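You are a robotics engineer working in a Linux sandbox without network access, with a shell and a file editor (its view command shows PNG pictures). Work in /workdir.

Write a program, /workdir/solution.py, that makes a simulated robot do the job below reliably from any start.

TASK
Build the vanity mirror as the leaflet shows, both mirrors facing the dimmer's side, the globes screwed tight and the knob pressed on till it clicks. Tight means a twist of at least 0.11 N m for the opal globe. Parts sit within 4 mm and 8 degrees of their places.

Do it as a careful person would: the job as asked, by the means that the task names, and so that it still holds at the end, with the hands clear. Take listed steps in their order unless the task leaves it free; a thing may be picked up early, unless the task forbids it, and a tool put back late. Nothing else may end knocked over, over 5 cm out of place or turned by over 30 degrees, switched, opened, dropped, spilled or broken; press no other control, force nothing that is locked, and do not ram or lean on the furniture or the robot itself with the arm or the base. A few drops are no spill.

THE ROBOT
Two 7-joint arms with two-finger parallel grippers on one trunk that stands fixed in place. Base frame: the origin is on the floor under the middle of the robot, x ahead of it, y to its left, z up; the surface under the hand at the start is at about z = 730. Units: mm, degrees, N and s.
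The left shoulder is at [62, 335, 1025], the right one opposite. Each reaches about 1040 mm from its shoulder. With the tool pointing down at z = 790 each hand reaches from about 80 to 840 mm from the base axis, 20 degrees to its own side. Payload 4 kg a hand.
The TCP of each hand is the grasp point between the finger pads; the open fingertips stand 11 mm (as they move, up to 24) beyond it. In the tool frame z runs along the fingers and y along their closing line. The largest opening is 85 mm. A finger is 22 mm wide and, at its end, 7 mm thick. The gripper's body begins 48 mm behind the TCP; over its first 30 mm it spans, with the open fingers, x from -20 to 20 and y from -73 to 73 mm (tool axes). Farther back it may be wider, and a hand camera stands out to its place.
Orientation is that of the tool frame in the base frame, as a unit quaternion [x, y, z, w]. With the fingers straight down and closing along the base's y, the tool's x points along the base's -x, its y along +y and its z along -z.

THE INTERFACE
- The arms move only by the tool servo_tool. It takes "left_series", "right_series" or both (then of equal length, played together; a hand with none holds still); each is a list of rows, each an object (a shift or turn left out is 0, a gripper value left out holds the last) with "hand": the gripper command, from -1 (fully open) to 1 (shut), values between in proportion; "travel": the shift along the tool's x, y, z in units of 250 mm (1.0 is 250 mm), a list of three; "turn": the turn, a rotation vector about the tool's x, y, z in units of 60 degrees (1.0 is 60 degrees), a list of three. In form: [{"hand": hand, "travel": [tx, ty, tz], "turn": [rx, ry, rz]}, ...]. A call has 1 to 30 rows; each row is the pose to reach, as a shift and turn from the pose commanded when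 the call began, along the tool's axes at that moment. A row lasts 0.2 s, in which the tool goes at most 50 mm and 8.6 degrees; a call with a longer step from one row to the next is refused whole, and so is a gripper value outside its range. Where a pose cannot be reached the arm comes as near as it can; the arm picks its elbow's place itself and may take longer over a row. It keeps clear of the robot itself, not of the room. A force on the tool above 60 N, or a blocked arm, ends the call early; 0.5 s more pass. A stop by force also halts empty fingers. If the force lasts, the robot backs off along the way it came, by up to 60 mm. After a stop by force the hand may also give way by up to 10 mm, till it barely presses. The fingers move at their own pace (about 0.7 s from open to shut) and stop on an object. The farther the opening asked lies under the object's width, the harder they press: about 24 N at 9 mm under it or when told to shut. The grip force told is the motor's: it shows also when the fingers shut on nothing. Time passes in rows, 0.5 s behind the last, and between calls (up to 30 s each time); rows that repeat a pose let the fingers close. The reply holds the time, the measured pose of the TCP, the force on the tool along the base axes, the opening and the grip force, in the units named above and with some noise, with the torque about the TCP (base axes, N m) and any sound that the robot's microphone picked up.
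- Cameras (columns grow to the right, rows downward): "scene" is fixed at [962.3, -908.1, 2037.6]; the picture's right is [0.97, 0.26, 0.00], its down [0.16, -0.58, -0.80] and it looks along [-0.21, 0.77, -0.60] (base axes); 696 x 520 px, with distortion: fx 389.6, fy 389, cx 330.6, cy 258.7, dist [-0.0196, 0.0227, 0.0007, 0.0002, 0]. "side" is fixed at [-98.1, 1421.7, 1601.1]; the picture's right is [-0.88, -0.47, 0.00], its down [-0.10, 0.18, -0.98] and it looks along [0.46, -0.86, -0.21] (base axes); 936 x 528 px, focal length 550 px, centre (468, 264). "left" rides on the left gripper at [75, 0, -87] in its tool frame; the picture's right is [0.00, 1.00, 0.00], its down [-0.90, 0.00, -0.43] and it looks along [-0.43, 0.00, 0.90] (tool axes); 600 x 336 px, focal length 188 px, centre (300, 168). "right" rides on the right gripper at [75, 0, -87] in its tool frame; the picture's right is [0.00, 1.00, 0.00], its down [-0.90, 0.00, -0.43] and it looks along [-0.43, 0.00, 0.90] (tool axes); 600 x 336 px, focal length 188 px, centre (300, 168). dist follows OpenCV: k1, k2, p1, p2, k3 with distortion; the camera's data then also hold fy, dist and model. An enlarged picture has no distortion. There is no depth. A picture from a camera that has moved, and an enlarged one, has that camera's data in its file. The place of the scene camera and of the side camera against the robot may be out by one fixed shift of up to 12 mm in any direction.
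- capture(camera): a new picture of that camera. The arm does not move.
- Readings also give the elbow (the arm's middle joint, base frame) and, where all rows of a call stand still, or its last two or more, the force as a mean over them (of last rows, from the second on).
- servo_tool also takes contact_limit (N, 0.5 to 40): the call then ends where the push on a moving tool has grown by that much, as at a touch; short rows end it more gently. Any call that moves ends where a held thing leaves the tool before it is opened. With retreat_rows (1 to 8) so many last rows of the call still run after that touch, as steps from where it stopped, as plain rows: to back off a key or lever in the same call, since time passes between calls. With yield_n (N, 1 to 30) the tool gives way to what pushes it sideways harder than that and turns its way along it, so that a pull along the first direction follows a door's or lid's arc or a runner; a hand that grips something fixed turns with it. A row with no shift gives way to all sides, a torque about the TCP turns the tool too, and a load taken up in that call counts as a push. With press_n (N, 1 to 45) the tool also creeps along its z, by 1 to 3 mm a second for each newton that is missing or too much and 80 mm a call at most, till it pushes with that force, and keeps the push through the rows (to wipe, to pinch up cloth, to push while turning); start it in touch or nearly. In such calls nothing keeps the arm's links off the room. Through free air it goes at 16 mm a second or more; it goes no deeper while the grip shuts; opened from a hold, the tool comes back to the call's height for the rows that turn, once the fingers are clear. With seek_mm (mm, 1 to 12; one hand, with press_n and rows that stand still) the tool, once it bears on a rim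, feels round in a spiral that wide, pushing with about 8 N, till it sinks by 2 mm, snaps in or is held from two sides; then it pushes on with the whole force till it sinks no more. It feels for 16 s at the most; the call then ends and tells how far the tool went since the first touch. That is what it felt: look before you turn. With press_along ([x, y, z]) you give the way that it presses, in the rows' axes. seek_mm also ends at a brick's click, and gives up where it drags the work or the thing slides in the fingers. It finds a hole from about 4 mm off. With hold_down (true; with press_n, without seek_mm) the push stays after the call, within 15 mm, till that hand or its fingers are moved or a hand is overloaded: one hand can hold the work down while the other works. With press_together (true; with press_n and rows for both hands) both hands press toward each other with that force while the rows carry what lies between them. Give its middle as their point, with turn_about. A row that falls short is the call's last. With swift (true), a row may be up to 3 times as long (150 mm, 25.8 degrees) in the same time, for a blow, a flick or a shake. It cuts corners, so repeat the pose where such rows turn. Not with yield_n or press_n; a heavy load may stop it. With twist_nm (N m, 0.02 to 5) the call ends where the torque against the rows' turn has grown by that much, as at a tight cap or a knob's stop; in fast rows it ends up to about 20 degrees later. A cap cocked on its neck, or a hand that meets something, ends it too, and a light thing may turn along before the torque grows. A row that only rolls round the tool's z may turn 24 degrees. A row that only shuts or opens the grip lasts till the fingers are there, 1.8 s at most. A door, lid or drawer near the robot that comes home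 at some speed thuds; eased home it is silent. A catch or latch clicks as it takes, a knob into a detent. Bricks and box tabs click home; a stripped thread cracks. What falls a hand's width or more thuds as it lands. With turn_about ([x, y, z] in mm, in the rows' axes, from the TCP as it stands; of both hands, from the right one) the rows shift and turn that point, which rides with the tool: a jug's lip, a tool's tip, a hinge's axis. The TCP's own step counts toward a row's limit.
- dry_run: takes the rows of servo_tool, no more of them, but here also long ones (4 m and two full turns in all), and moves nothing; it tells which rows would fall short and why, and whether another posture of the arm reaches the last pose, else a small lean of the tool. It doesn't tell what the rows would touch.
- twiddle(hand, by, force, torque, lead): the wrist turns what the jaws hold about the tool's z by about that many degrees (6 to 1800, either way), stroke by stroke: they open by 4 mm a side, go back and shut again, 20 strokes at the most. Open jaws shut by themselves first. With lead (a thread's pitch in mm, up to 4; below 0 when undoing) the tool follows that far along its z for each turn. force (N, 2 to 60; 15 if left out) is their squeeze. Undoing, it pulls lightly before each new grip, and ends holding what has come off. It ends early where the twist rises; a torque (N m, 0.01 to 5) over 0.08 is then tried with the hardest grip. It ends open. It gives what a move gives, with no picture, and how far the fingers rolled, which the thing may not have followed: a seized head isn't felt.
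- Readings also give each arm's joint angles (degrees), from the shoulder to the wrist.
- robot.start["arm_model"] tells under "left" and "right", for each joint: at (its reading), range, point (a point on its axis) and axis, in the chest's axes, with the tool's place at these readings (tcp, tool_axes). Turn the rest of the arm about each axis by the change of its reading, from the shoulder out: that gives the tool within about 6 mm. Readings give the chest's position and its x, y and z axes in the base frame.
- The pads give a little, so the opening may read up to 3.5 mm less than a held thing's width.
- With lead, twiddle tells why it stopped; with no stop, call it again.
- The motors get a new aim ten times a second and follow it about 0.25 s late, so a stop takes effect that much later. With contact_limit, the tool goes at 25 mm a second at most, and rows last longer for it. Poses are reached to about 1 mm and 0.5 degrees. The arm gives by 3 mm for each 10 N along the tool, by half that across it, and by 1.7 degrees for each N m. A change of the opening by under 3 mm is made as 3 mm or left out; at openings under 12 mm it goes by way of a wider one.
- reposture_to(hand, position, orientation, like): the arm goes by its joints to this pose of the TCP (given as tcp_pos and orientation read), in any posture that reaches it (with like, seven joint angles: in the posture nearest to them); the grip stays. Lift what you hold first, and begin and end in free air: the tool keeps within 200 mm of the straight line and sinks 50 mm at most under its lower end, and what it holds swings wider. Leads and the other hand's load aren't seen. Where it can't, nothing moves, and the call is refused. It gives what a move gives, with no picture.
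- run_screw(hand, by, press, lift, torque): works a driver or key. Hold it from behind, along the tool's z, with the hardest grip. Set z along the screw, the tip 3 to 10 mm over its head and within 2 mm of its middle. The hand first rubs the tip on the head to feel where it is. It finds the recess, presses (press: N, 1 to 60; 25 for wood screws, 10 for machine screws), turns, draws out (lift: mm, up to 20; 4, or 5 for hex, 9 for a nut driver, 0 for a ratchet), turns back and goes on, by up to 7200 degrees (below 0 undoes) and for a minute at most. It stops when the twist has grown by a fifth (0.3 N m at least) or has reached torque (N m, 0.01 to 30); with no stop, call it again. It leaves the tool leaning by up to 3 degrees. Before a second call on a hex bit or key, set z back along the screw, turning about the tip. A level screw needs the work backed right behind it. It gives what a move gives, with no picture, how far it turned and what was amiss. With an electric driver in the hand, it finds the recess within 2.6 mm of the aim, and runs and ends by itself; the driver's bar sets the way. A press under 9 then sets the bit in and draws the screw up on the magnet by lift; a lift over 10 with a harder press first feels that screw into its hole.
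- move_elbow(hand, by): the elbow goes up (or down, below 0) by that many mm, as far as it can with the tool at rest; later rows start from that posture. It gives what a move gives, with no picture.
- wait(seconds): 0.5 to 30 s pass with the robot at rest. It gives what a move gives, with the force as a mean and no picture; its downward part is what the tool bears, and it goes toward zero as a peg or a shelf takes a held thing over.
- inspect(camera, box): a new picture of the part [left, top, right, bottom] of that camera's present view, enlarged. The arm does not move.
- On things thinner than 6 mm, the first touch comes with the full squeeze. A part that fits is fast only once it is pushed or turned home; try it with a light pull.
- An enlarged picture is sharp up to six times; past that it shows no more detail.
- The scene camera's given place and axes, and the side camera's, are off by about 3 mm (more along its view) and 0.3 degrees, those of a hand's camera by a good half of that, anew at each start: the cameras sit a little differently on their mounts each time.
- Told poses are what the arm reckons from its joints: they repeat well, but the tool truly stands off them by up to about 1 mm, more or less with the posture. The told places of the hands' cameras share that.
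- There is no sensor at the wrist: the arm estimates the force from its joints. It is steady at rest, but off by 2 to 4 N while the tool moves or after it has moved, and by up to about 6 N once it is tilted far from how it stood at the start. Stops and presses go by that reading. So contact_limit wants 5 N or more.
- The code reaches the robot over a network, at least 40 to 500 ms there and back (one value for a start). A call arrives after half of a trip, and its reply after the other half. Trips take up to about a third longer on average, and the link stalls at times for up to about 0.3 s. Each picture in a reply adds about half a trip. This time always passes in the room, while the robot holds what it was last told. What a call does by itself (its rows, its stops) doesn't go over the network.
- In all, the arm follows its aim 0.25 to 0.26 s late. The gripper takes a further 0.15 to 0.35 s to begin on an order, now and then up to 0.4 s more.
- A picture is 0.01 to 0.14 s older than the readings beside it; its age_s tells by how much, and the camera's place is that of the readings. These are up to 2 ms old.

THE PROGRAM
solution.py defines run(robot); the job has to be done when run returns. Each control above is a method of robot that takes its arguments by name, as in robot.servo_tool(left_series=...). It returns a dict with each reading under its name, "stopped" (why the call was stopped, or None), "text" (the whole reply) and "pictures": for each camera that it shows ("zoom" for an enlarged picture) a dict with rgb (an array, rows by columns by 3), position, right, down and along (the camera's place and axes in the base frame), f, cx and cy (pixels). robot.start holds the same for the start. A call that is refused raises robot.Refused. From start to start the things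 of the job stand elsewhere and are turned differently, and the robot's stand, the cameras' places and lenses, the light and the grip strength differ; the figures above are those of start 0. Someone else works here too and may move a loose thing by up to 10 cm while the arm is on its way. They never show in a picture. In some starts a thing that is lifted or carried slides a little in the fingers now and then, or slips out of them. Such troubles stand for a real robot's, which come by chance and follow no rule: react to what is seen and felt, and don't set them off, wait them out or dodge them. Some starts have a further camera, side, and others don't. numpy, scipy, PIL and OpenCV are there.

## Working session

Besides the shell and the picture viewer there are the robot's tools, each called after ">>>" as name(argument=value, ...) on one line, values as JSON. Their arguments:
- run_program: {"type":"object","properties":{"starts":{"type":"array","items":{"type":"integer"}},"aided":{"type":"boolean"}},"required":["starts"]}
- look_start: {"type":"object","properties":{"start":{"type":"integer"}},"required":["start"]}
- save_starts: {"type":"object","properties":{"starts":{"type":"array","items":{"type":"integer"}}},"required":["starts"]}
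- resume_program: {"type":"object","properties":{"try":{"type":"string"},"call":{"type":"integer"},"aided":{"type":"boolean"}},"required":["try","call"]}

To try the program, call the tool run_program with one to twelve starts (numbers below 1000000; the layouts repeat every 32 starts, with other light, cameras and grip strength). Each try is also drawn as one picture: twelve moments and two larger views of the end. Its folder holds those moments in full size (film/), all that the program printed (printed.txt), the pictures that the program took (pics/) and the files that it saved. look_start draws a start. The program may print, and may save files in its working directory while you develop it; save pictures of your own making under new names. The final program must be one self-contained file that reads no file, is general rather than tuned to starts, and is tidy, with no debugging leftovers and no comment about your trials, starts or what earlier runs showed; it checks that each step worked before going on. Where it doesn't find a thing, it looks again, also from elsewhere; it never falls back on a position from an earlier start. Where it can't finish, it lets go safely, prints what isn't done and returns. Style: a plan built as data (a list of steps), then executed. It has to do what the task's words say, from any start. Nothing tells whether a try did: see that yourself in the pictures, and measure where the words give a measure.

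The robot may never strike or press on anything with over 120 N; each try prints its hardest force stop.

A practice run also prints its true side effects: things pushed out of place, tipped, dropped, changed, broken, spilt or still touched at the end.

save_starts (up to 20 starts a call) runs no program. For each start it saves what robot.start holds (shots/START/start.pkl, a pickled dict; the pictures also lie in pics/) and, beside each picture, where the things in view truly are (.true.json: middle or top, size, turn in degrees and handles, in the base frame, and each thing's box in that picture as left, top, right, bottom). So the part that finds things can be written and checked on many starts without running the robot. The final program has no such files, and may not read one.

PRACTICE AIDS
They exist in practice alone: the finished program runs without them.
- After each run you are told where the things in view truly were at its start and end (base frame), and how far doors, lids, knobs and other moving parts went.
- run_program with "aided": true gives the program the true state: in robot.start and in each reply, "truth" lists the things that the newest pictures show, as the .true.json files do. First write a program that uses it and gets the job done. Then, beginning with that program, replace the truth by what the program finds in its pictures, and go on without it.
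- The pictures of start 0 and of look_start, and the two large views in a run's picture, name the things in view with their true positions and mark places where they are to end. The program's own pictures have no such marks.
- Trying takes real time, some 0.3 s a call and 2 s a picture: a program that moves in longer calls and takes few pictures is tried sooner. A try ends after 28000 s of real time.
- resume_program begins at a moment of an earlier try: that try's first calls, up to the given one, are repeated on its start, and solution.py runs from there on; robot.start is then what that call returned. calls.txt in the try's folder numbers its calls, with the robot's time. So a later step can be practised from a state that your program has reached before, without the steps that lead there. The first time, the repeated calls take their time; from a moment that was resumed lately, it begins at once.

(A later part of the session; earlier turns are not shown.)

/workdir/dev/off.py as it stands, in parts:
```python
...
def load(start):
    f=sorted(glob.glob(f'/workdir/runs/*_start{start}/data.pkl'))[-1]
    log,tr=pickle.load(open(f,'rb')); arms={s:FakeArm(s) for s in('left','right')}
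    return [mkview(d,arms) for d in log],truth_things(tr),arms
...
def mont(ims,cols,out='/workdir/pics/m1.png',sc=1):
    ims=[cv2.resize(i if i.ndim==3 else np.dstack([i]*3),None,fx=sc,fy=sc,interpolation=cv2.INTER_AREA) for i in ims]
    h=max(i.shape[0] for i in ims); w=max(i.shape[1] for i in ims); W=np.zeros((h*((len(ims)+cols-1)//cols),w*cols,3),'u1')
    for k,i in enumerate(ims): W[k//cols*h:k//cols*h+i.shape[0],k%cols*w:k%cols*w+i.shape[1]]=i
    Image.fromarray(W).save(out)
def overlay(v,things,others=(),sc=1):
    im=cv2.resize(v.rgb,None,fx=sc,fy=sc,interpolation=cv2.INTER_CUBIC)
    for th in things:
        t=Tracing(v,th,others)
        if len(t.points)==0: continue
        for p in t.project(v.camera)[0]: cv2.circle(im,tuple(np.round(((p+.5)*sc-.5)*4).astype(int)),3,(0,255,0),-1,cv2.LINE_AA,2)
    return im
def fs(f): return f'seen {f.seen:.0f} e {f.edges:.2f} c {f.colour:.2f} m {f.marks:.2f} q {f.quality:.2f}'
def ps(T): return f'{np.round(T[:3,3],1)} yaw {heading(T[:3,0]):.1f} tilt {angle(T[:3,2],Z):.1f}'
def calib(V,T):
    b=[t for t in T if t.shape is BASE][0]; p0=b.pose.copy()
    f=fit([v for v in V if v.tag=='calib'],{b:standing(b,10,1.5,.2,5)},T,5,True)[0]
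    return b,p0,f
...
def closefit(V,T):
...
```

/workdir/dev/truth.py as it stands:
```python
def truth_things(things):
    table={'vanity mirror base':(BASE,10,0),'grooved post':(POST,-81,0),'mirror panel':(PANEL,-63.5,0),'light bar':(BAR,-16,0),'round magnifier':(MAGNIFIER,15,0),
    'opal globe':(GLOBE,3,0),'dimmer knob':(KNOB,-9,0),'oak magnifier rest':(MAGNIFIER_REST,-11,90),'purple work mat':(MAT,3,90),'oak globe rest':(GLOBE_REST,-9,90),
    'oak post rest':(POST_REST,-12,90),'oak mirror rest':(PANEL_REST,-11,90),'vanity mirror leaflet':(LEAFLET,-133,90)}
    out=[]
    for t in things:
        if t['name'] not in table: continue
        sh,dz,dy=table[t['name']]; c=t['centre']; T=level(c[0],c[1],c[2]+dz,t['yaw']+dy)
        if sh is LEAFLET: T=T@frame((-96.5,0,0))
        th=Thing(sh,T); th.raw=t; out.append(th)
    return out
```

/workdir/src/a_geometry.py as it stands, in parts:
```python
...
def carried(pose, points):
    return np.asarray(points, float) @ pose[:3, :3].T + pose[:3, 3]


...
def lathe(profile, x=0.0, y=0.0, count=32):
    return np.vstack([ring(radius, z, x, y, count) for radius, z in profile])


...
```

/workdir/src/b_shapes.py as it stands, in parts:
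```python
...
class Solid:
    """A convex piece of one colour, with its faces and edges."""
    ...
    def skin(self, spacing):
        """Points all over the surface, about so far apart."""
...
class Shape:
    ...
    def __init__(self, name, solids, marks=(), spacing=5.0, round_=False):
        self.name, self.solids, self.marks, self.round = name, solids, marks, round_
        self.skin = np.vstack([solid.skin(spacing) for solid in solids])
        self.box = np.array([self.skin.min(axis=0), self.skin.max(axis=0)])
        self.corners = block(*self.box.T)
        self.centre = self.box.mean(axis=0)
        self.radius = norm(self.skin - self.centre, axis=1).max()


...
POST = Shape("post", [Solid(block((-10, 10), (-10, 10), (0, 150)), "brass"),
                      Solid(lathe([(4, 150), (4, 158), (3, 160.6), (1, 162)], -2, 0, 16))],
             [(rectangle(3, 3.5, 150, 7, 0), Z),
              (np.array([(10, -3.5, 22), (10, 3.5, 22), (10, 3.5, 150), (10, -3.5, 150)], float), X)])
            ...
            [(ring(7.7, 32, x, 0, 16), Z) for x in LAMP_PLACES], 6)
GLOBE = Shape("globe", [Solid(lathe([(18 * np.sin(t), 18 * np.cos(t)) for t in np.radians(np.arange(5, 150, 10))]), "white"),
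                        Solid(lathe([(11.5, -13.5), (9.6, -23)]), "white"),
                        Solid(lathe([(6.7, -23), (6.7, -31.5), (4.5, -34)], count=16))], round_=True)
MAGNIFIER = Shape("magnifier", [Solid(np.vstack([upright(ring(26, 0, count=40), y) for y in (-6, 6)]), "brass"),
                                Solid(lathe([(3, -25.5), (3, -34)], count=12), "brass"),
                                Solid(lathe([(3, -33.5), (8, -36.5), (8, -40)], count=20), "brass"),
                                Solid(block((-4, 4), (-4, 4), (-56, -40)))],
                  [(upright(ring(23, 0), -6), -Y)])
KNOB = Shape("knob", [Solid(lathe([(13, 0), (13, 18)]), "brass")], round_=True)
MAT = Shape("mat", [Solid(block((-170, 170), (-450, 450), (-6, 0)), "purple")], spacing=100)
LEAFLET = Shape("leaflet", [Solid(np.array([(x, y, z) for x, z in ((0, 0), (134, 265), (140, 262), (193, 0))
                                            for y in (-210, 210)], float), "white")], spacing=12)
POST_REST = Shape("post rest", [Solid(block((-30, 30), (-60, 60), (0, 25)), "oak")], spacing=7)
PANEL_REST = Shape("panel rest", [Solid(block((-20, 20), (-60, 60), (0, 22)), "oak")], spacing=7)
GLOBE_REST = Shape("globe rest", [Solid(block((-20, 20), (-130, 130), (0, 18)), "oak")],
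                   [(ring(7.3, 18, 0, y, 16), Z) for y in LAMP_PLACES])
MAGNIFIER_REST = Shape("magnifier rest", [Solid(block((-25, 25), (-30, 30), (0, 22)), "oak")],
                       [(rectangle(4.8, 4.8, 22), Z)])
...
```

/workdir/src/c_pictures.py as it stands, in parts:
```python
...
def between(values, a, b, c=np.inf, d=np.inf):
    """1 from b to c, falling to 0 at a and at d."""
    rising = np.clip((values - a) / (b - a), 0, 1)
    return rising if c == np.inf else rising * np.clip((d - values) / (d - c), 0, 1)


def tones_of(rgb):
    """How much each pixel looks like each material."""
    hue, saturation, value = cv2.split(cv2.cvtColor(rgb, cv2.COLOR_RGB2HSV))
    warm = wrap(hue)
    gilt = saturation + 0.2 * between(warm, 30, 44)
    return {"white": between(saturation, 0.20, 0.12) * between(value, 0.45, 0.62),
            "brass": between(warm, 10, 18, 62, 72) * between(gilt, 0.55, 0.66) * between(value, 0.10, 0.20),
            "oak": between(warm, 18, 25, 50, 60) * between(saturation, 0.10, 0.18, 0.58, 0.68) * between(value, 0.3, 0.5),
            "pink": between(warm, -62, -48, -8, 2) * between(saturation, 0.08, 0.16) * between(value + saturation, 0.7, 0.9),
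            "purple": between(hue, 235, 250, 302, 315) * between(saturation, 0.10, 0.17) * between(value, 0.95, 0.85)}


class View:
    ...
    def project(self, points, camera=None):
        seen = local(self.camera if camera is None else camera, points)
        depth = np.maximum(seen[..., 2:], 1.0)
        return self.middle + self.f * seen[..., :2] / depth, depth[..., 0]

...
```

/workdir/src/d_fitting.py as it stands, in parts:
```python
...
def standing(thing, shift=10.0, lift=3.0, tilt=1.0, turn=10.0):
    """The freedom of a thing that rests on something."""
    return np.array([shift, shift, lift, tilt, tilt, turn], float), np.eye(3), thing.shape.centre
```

View /workdir/pics/m1.png

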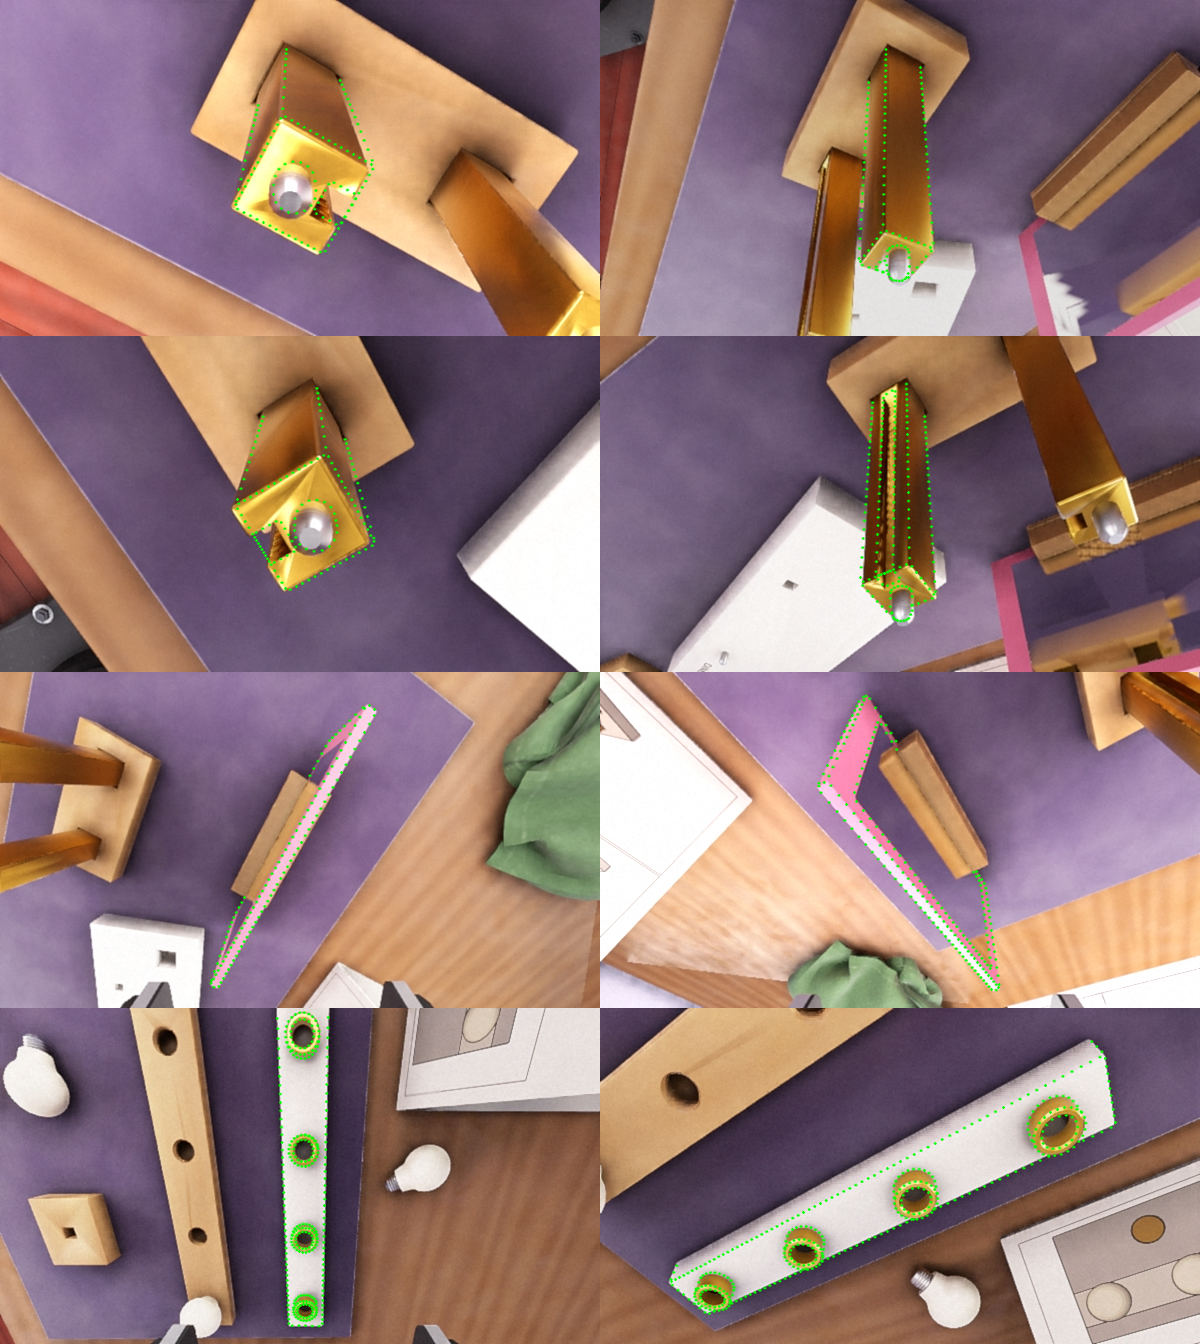

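```bash
cd /workdir && export PYTHONPATH=$PYTHONPATH:/workdir/dev && cat > /tmp/t1.py <<'E'
from off import *
for s in (1,2):
    V,T,A=load(s); calib(V,T)
    for t in T: print(t.raw)
V,T,A=load(1); calib(V,T)
vs=[v for v in V if v.tag=='survey']
mont([overlay(v,[t for t in T if t.shape in (POST_REST,PANEL_REST,GLOBE_REST,MAGNIFIER_REST,MAT,LEAFLET)],()) for v in vs],2)
E
python /tmp/t1.py
```

```text
{'name': 'vanity mirror base', 'centre': [582.0, 162.0, 756.0], 'size': [260.0, 110.0, 41.0], 'yaw': -69.0, 'tilt': 0, 'foot_top_z': [736.0, 777.0]}
{'name': 'grooved post', 'centre': [457.0, 408.0, 822.0], 'size': [20.0, 20.0, 162.0], 'yaw': -89.0, 'tilt': 0, 'foot_top_z': [741.0, 903.0]}
{'name': 'grooved post', 'centre': [458.0, 338.0, 822.0], 'size': [20.0, 20.0, 162.0], 'yaw': -179.0, 'tilt': 0, 'foot_top_z': [741.0, 903.0]}
{'name': 'mirror panel', 'centre': [612.0, 425.0, 804.0], 'size': [190.0, 6.0, 127.0], 'yaw': -89.0, 'tilt': 0, 'foot_top_z': [741.0, 868.0]}
{'name': 'light bar', 'centre': [670.0, -144.0, 752.0], 'size': [260.0, 34.0, 32.0], 'yaw': -89.0, 'tilt': 0, 'foot_top_z': [736.0, 768.0]}
{'name': 'round magnifier', 'centre': [520.0, -303.0, 777.0], 'size': [52.0, 16.0, 82.0], 'yaw': 7.0, 'tilt': 0, 'foot_top_z': [736.0, 818.0]}
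{'name': 'opal globe', 'centre': [410.0, -57.0, 750.0], 'size': [36.0, 36.0, 52.0], 'yaw': -115.0, 'tilt': 71, 'foot_top_z': [719.0, 782.0]}
{'name': 'opal globe', 'centre': [475.0, -61.0, 750.0], 'size': [36.0, 36.0, 52.0], 'yaw': 36.0, 'tilt': 71, 'foot_top_z': [719.0, 781.0]}
{'name': 'opal globe', 'centre': [576.0, -251.0, 769.0], 'size': [36.0, 36.0, 52.0], 'yaw': -60.0, 'tilt': 0, 'foot_top_z': [743.0, 795.0]}
{'name': 'opal globe', 'centre': [764.0, -127.0, 744.0], 'size': [36.0, 36.0, 52.0], 'yaw': 147.0, 'tilt': 71, 'foot_top_z': [712.0, 776.0]}
{'name': 'dimmer knob', 'centre': [421.0, 8.0, 745.0], 'size': [26.0, 26.0, 18.0], 'yaw': 14.0, 'tilt': 0, 'foot_top_z': [736.0, 754.0]}
{'name': 'purple work mat', 'centre': [546.0, 144.0, 733.0], 'size': [900.0, 340.0, 6.0], 'yaw': -89.0, 'tilt': 0, 'foot_top_z': [730.0, 736.0]}
{'name': 'oak magnifier rest', 'centre': [466.0, -177.0, 747.0], 'size': [60.0, 50.0, 22.0], 'yaw': -89.0, 'tilt': 0, 'foot_top_z': [736.0, 758.0]}
{'name': 'oak post rest', 'centre': [458.0, 373.0, 748.0], 'size': [120.0, 60.0, 25.0], 'yaw': -89.0, 'tilt': 0, 'foot_top_z': [736.0, 761.0]}
{'name': 'oak globe rest', 'centre': [575.0, -146.0, 745.0], 'size': [260.0, 40.0, 18.0], 'yaw': -89.0, 'tilt': 0, 'foot_top_z': [736.0, 754.0]}
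{'name': 'oak mirror rest', 'centre': [612.0, 425.0, 747.0], 'size': [120.0, 40.0, 22.0], 'yaw': -89.0, 'tilt': 0, 'foot_top_z': [736.0, 758.0]}
{'name': 'vanity mirror base', 'centre': [442.0, 85.0, 756.0], 'size': [260.0, 110.0, 41.0], 'yaw': -14.0, 'tilt': 0, 'foot_top_z': [736.0, 777.0]}
{'name': 'grooved post', 'centre': [342.0, 344.0, 822.0], 'size': [20.0, 20.0, 162.0], 'yaw': -89.0, 'tilt': 0, 'foot_top_z': [741.0, 903.0]}
{'name': 'grooved post', 'centre': [342.0, 274.0, 822.0], 'size': [20.0, 20.0, 162.0], 'yaw': -179.0, 'tilt': 0, 'foot_top_z': [741.0, 903.0]}
{'name': 'mirror panel', 'centre': [497.0, 361.0, 804.0], 'size': [190.0, 6.0, 127.0], 'yaw': -89.0, 'tilt': 0, 'foot_top_z': [741.0, 868.0]}
{'name': 'light bar', 'centre': [438.0, -385.0, 750.0], 'size': [260.0, 34.0, 32.0], 'yaw': 6.0, 'tilt': 8, 'foot_top_z': [730.0, 770.0]}
{'name': 'round magnifier', 'centre': [395.0, -211.0, 777.0], 'size': [52.0, 16.0, 82.0], 'yaw': -55.0, 'tilt': 0, 'foot_top_z': [736.0, 818.0]}
{'name': 'opal globe', 'centre': [367.0, -48.0, 750.0], 'size': [36.0, 36.0, 52.0], 'yaw': -60.0, 'tilt': 71, 'foot_top_z': [718.0, 782.0]}
{'name': 'opal globe', 'centre': [486.0, -56.0, 750.0], 'size': [36.0, 36.0, 52.0], 'yaw': -140.0, 'tilt': 71, 'foot_top_z': [719.0, 782.0]}
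{'name': 'opal globe', 'centre': [526.0, -167.0, 750.0], 'size': [36.0, 36.0, 52.0], 'yaw': 34.0, 'tilt': 71, 'foot_top_z': [719.0, 781.0]}
{'name': 'opal globe', 'centre': [627.0, -301.0, 744.0], 'size': [36.0, 36.0, 52.0], 'yaw': 43.0, 'tilt': 71, 'foot_top_z': [712.0, 777.0]}
{'name': 'dimmer knob', 'centre': [589.0, -215.0, 745.0], 'size': [26.0, 26.0, 18.0], 'yaw': -33.0, 'tilt': 0, 'foot_top_z': [736.0, 754.0]}
{'name': 'oak globe rest', 'centre': [458.0, -209.0, 745.0], 'size': [260.0, 40.0, 18.0], 'yaw': -89.0, 'tilt': 0, 'foot_top_z': [736.0, 754.0]}
{'name': 'purple work mat', 'centre': [430.0, 80.0, 733.0], 'size': [900.0, 340.0, 6.0], 'yaw': -89.0, 'tilt': 0, 'foot_top_z': [730.0, 736.0]}
{'name': 'vanity mirror leaflet', 'centre': [743.0, 70.0, 863.0], 'size': [420.0, 193.0, 265.0], 'yaw': -90.0, 'tilt': 0, 'foot_top_z': [730.0, 995.0]}
{'name': 'oak mirror rest', 'centre': [497.0, 361.0, 747.0], 'size': [120.0, 40.0, 22.0], 'yaw': -89.0, 'tilt': 0, 'foot_top_z': [736.0, 758.0]}
{'name': 'oak magnifier rest', 'centre': [348.0, -240.0, 747.0], 'size': [60.0, 50.0, 22.0], 'yaw': -89.0, 'tilt': 0, 'foot_top_z': [736.0, 758.0]}
```

View /workdir/pics/m1.png

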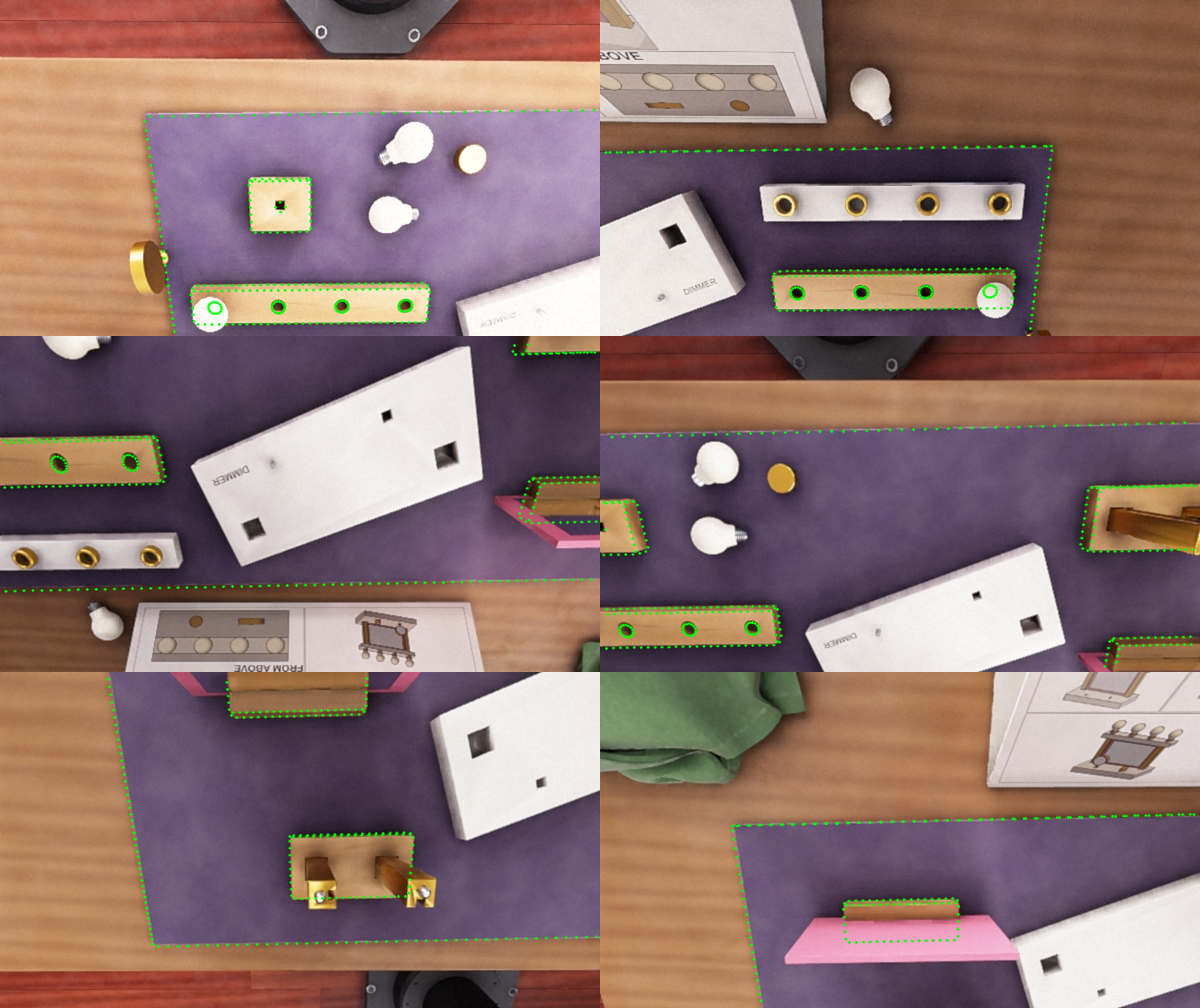

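```bash
cd /workdir && export PYTHONPATH=$PYTHONPATH:/workdir/dev && python - <<'E'
import re
s=open('src/b_shapes.py').read()
s=s.replace("""        self.box = np.array([self.skin.min(axis=0), self.skin.max(axis=0)])
""","""        corners = np.vstack([solid.corners for solid in solids])
        self.box = np.array([corners.min(axis=0), corners.max(axis=0)])
""").replace("self.radius = norm(self.skin - self.centre, axis=1).max()","self.radius = norm(corners - self.centre, axis=1).max()")
open('src/b_shapes.py','w').write(s)
E
cat > /tmp/t1.py <<'E'
from off import *
ims=[]
for s in (1,2,3,7):
    V,T,A=load(s); calib(V,T)
    for th in T:
        if th.shape is not POST: continue
        vs=[v for v in V if v.tag=='close' and v.thing==th.raw]
        f=fit(vs,{th:standing(th,3,.1,.2,3)},T,3)[0]
        print(s,fs(f),ps(th.pose),np.round(th.centre-th.raw['centre'],1))
        for v in vs:
            im=overlay(v,[th],T,3); c=((v.project(carried(th.pose,(0,0,152)))[0]+.5)*3).astype(int)
            r=int(20*v.f/v.project(carried(th.pose,(0,0,152)))[1]*3)
            im=cv2.copyMakeBorder(im,r,r,r,r,0)
            ims.append(cv2.resize(im[c[1]:c[1]+2*r,c[0]:c[0]+2*r],(330,330),interpolation=cv2.INTER_AREA))
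mont(ims,4)
E
python /tmp/t1.py
```

```text
1 seen 539 e 0.73 c 0.58 m 0.59 q 0.55 [456.3 406.9 741. ] yaw -88.1 tilt 0.2 [-0.5 -1.1 -0. ]
1 seen 722 e 0.76 c 0.70 m 0.82 q 0.63 [458.1 337.1 741. ] yaw 178.6 tilt 0.2 [-0.1 -1.  -0. ]
2 seen 550 e 0.79 c 0.65 m 0.68 q 0.62 [342.  344.7 741. ] yaw -88.1 tilt 0.2 [-0.2  0.5 -0. ]
2 seen 672 e 0.77 c 0.48 m 0.67 q 0.53 [342.1 274.7 741. ] yaw 179.9 tilt 0.0 [ 0.   0.6 -0. ]
3 seen 520 e 0.77 c 0.66 m 0.61 q 0.61 [514.8 327.7 741. ] yaw -91.5 tilt 0.0 [ 0.7 -0.3 -0. ]
3 seen 686 e 0.84 c 0.76 m 0.83 q 0.72 [515.2 257.8 741. ] yaw 178.7 tilt 0.1 [ 1.1 -0.3 -0. ]
7 seen 439 e 0.83 c 0.75 m 0.67 q 0.71 [370.9 283.7 741. ] yaw -89.8 tilt 0.1 [ 1.   0.5 -0. ]
7 seen 469 e 0.90 c 0.83 m 0.76 q 0.81 [371.1 214.4 741. ] yaw 179.5 tilt 0.1 [ 1.1  1.3 -0. ]
```

View /workdir/pics/m1.png

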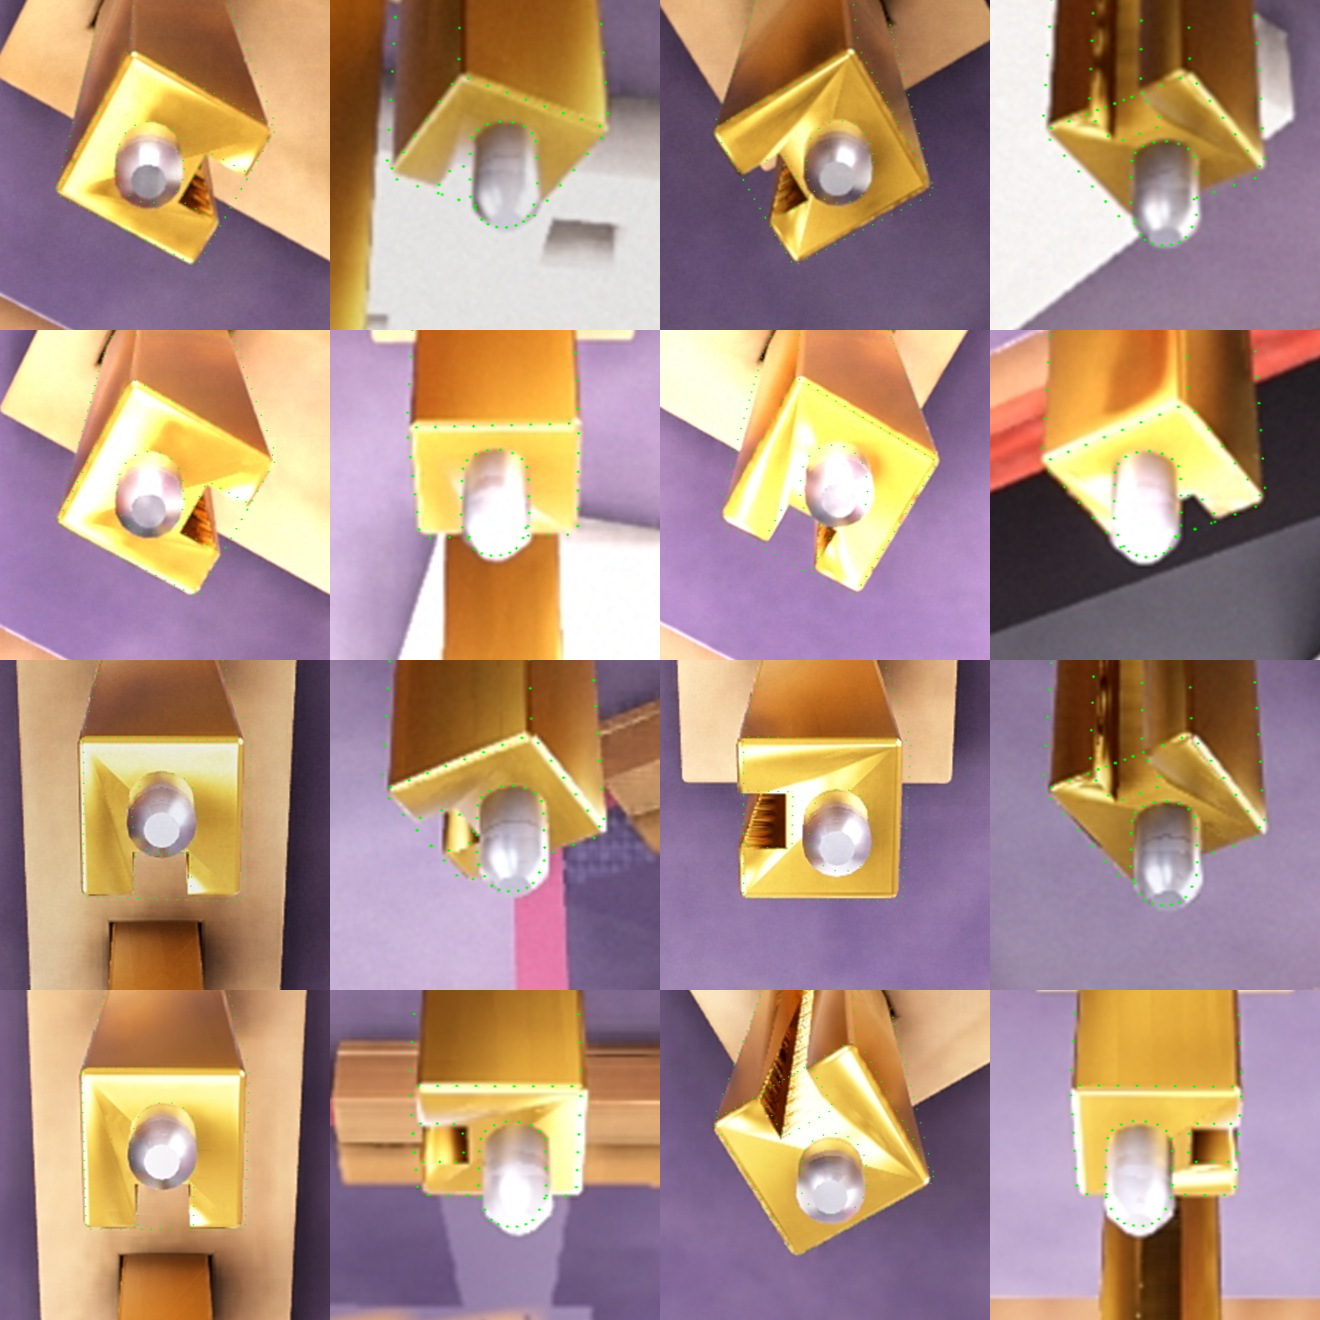

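```bash
cd /workdir && export PYTHONPATH=$PYTHONPATH:/workdir/dev && cat >> dev/off.py <<'E'
def crop(v,th,T,rad,size=330,sc=2,pt=None):
    im=overlay(v,[th],T,sc); p,d=v.project(th.centre if pt is None else pt); c=((p+.5)*sc).astype(int); r=int(rad*v.f/d*sc)
    im=cv2.copyMakeBorder(im,r+200,r+200,r+200,r+200,0); c=c+200
    return cv2.resize(im[c[1]:c[1]+2*r,c[0]:c[0]+2*r],(size,size),interpolation=cv2.INTER_AREA)
E
cat > /tmp/t1.py <<'E'
from off import *
ims=[]
for s in (2,3):
    V,T,A=load(s); calib(V,T); n=0
    for th,vs,f,p0 in closefit(V,T):
        print(th.shape.name,fs(f),ps(th.pose),'| d',np.round(th.centre-np.array(th.raw['centre']),1),th.raw['yaw'],th.raw['tilt'])
        if th.shape is GLOBE: n+=1
        if th.shape in (MAGNIFIER,KNOB) or th.shape is GLOBE and n<3: ims+=[crop(v,th,T,th.shape.radius*1.15) for v in vs]
mont(ims[:16],4)
E
python /tmp/t1.py
```

```text
post seen 551 e 0.80 c 0.65 m 0.68 q 0.63 [342. 345. 740.] yaw -88.5 tilt 0.5 | d [-0.2  0.4 -1. ] -89.0 0
post seen 672 e 0.78 c 0.49 m 0.67 q 0.54 [341.8 274.8 739.9] yaw 179.7 tilt 0.1 | d [-0.3  0.7 -1.1] -179.0 0
mirror panel seen 1170 e 0.82 c 0.18 m 0.00 q 0.41 [497.  361.  741.7] yaw -89.3 tilt 0.1 | d [-0.1  0.   1.2] -89.0 0
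light bar seen 2649 e 0.86 c 0.84 m 0.86 q 0.78 [ 438.4 -382.2  734.2] yaw 5.8 tilt 7.3 | d [0.5 0.7 0.1] 6.0 8
magnifier seen 484 e 0.93 c 0.54 m 0.00 q 0.68 [ 395.7 -210.9  792.7] yaw -54.8 tilt 0.1 | d [0.6 0.1 0.7] -55.0 0
globe seen 390 e 0.84 c 0.90 m 0.00 q 0.79 [360.  -48.3 754.2] yaw -180.0 tilt 69.9 | d [ 0.5 -0.   1.5] -60.0 71
globe seen 180 e 0.87 c 0.92 m 0.00 q 0.83 [493.2 -57.6 755.2] yaw -38.2 tilt 69.2 | d [0.  0.4 2.4] -140.0 71
globe seen 345 e 0.87 c 0.89 m 0.00 q 0.82 [ 526.4 -174.6  754.7] yaw -100.0 tilt 71.1 | d [ 0.5 -0.   2.1] 34.0 71
globe seen 369 e 0.85 c 0.90 m 0.00 q 0.80 [ 620.7 -297.5  748.6] yaw 160.0 tilt 70.5 | d [0.6 0.5 1.9] 43.0 71
knob seen 249 e 0.90 c 0.74 m 0.00 q 0.76 [ 588.9 -214.4  735.3] yaw -34.0 tilt 0.8 | d [ 0.1  0.6 -0.7] -33.0 0
post seen 519 e 0.80 c 0.66 m 0.59 q 0.64 [515.4 327.3 739. ] yaw -90.7 tilt 0.2 | d [ 1.4 -0.9 -2. ] -90.0 0
post seen 688 e 0.86 c 0.77 m 0.84 q 0.74 [515.5 257.6 739. ] yaw 179.1 tilt 0.2 | d [ 1.5 -0.7 -2. ] 180.0 0
mirror panel seen 1486 e 0.91 c 0.68 m 0.88 q 0.73 [669.7 342.7 741.3] yaw -90.1 tilt 0.2 | d [ 0.8 -0.2  0.8] -90.0 0
light bar seen 2459 e 0.76 c 0.79 m 0.75 q 0.66 [ 697.7 -351.5  735. ] yaw -80.1 tilt 1.2 | d [ 0.4  1.4 -1. ] -80.0 0
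magnifier seen 612 e 0.87 c 0.33 m 0.90 q 0.52 [ 495.2 -137.5  791.7] yaw 32.4 tilt 0.1 | d [-1.8  1.5 -0.3] 33.0 0
globe seen 364 e 0.85 c 0.91 m 0.00 q 0.80 [ 447.2 -285.9  754.4] yaw -38.7 tilt 68.7 | d [-0.9  0.3  1.5] 136.0 70
globe seen 395 e 0.85 c 0.89 m 0.00 q 0.79 [ 567.6 -177.3  754. ] yaw 100.1 tilt 70.5 | d [-1.2  0.4  1.3] -132.0 71
globe seen 397 e 0.84 c 0.88 m 0.00 q 0.78 [ 750.1 -137.1  754.2] yaw 79.9 tilt 70.4 | d [-1.2  0.7  1.5] -53.0 71
globe seen 365 e 0.87 c 0.91 m 0.00 q 0.82 [ 681.6 -111.   754.1] yaw -80.7 tilt 70.0 | d [-0.5  1.5  1.3] 138.0 71
knob seen 229 e 0.92 c 0.50 m 0.00 q 0.64 [ 423.8 -126.1  732. ] yaw -112.7 tilt 18.0 | d [ 0.   0.1 -2.4] -114.0 19
```

View /workdir/pics/m1.png

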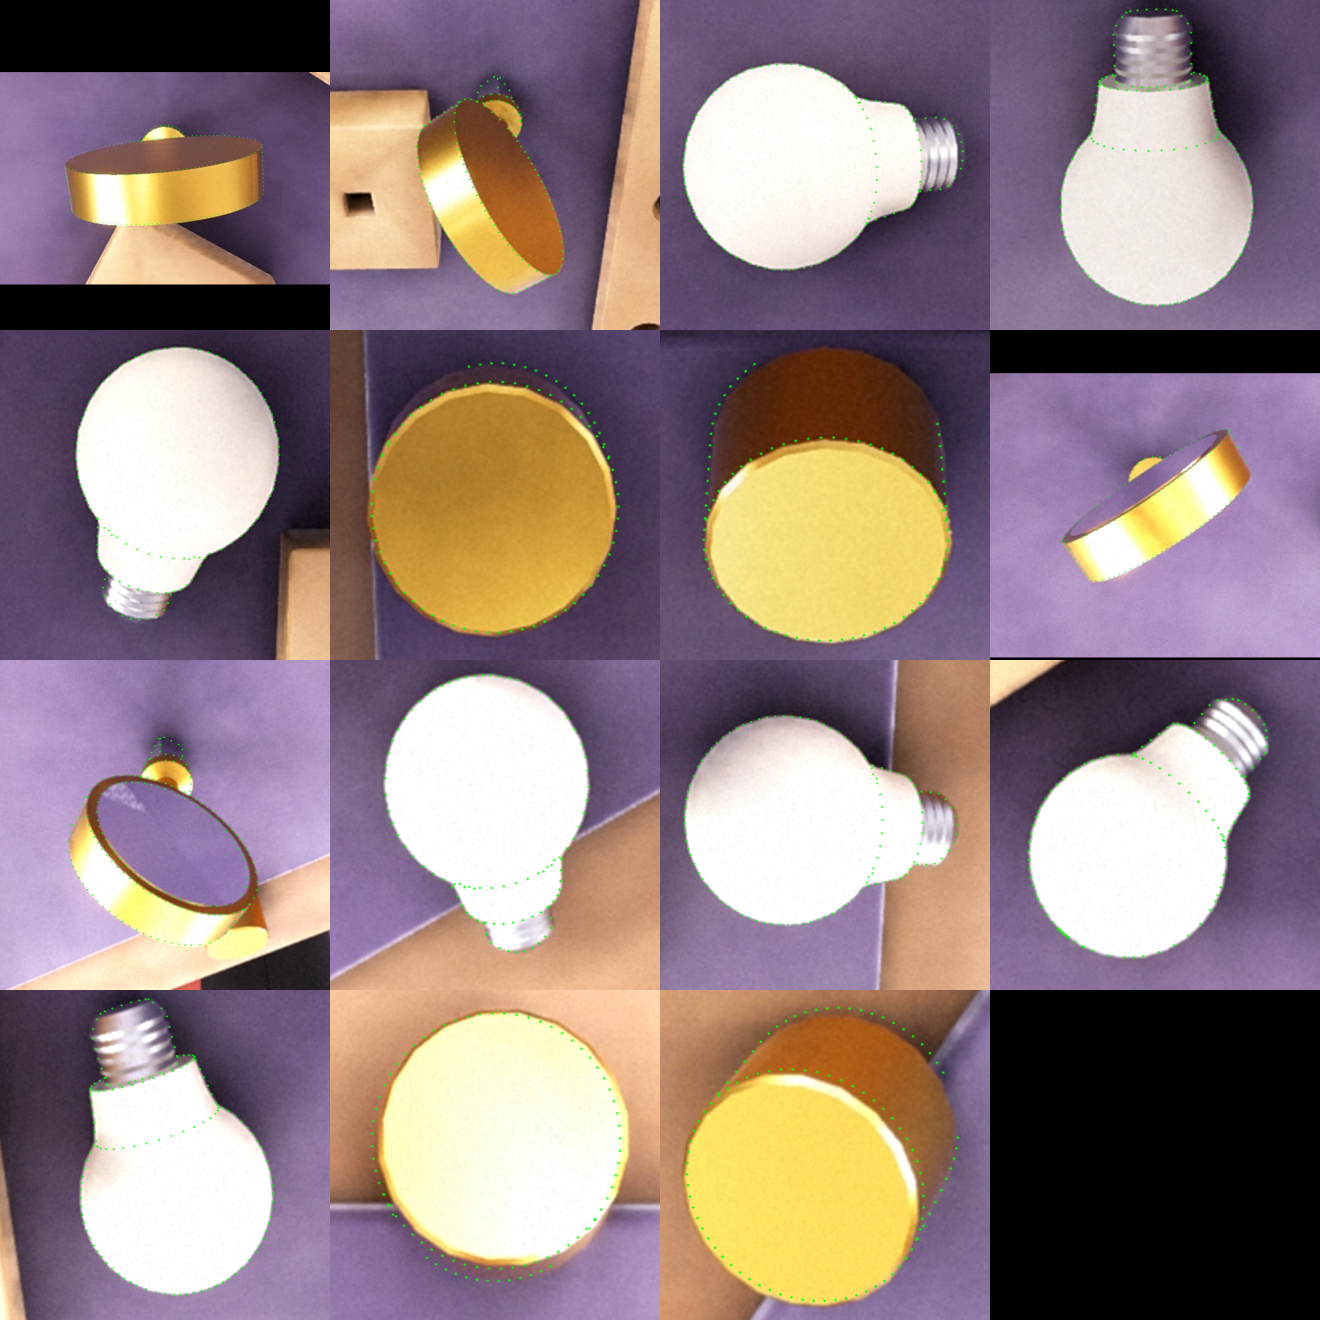

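```bash
cd /workdir && export PYTHONPATH=$PYTHONPATH:/workdir/dev && python - <<'E'
s=open('src/b_shapes.py').read()
s=s.replace("""np.radians(np.arange(5, 150, 10))]), "white"),
                        Solid(lathe([(11.5, -13.5), (9.6, -23)]), "white"),""","""np.radians(np.arange(5, 170, 10))]), "white"),
                        Solid(lathe([(12.1, -10), (9.6, -23)]), "white"),""")
open('src/b_shapes.py','w').write(s)
s=open('src/c_pictures.py').read()
s=s.replace("gilt = saturation + 0.2 * between(warm, 30, 44)","gilt = saturation + 0.15 * between(warm, 30, 44) + 0.35 * between(warm, 44, 54)")
s=s.replace("between(gilt, 0.55, 0.66)","between(gilt, 0.58, 0.70)")
open('src/c_pictures.py','w').write(s)
E
cat >> dev/off.py <<'E'
def toneim(v):
    t=v.tones; cols=dict(white=(255,255,255),brass=(255,255,0),oak=(110,60,20),pink=(255,0,0),purple=(0,0,160))
    im=np.zeros(v.rgb.shape,np.float32)
    for k in ('purple','oak','white','pink','brass'):
        im=im*(1-t[k][...,None])+t[k][...,None]*cols[k]
    return im.astype('u1')
E
cat > /tmp/t1.py <<'E'
from off import *
ims=[]
for s,k in ((2,0),(2,4),(3,0),(3,4),(7,0),(7,5),(8,1),(8,4),(9,1),(10,0),(15,0),(15,5)):
    V,T,A=load(s); v=[v for v in V if v.tag=='survey']; v=v[min(k,len(v)-1)]
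    ims+=[v.rgb,toneim(v)]
mont(ims,4,sc=.6)
E
python /tmp/t1.py
```

```text
(no output)
```

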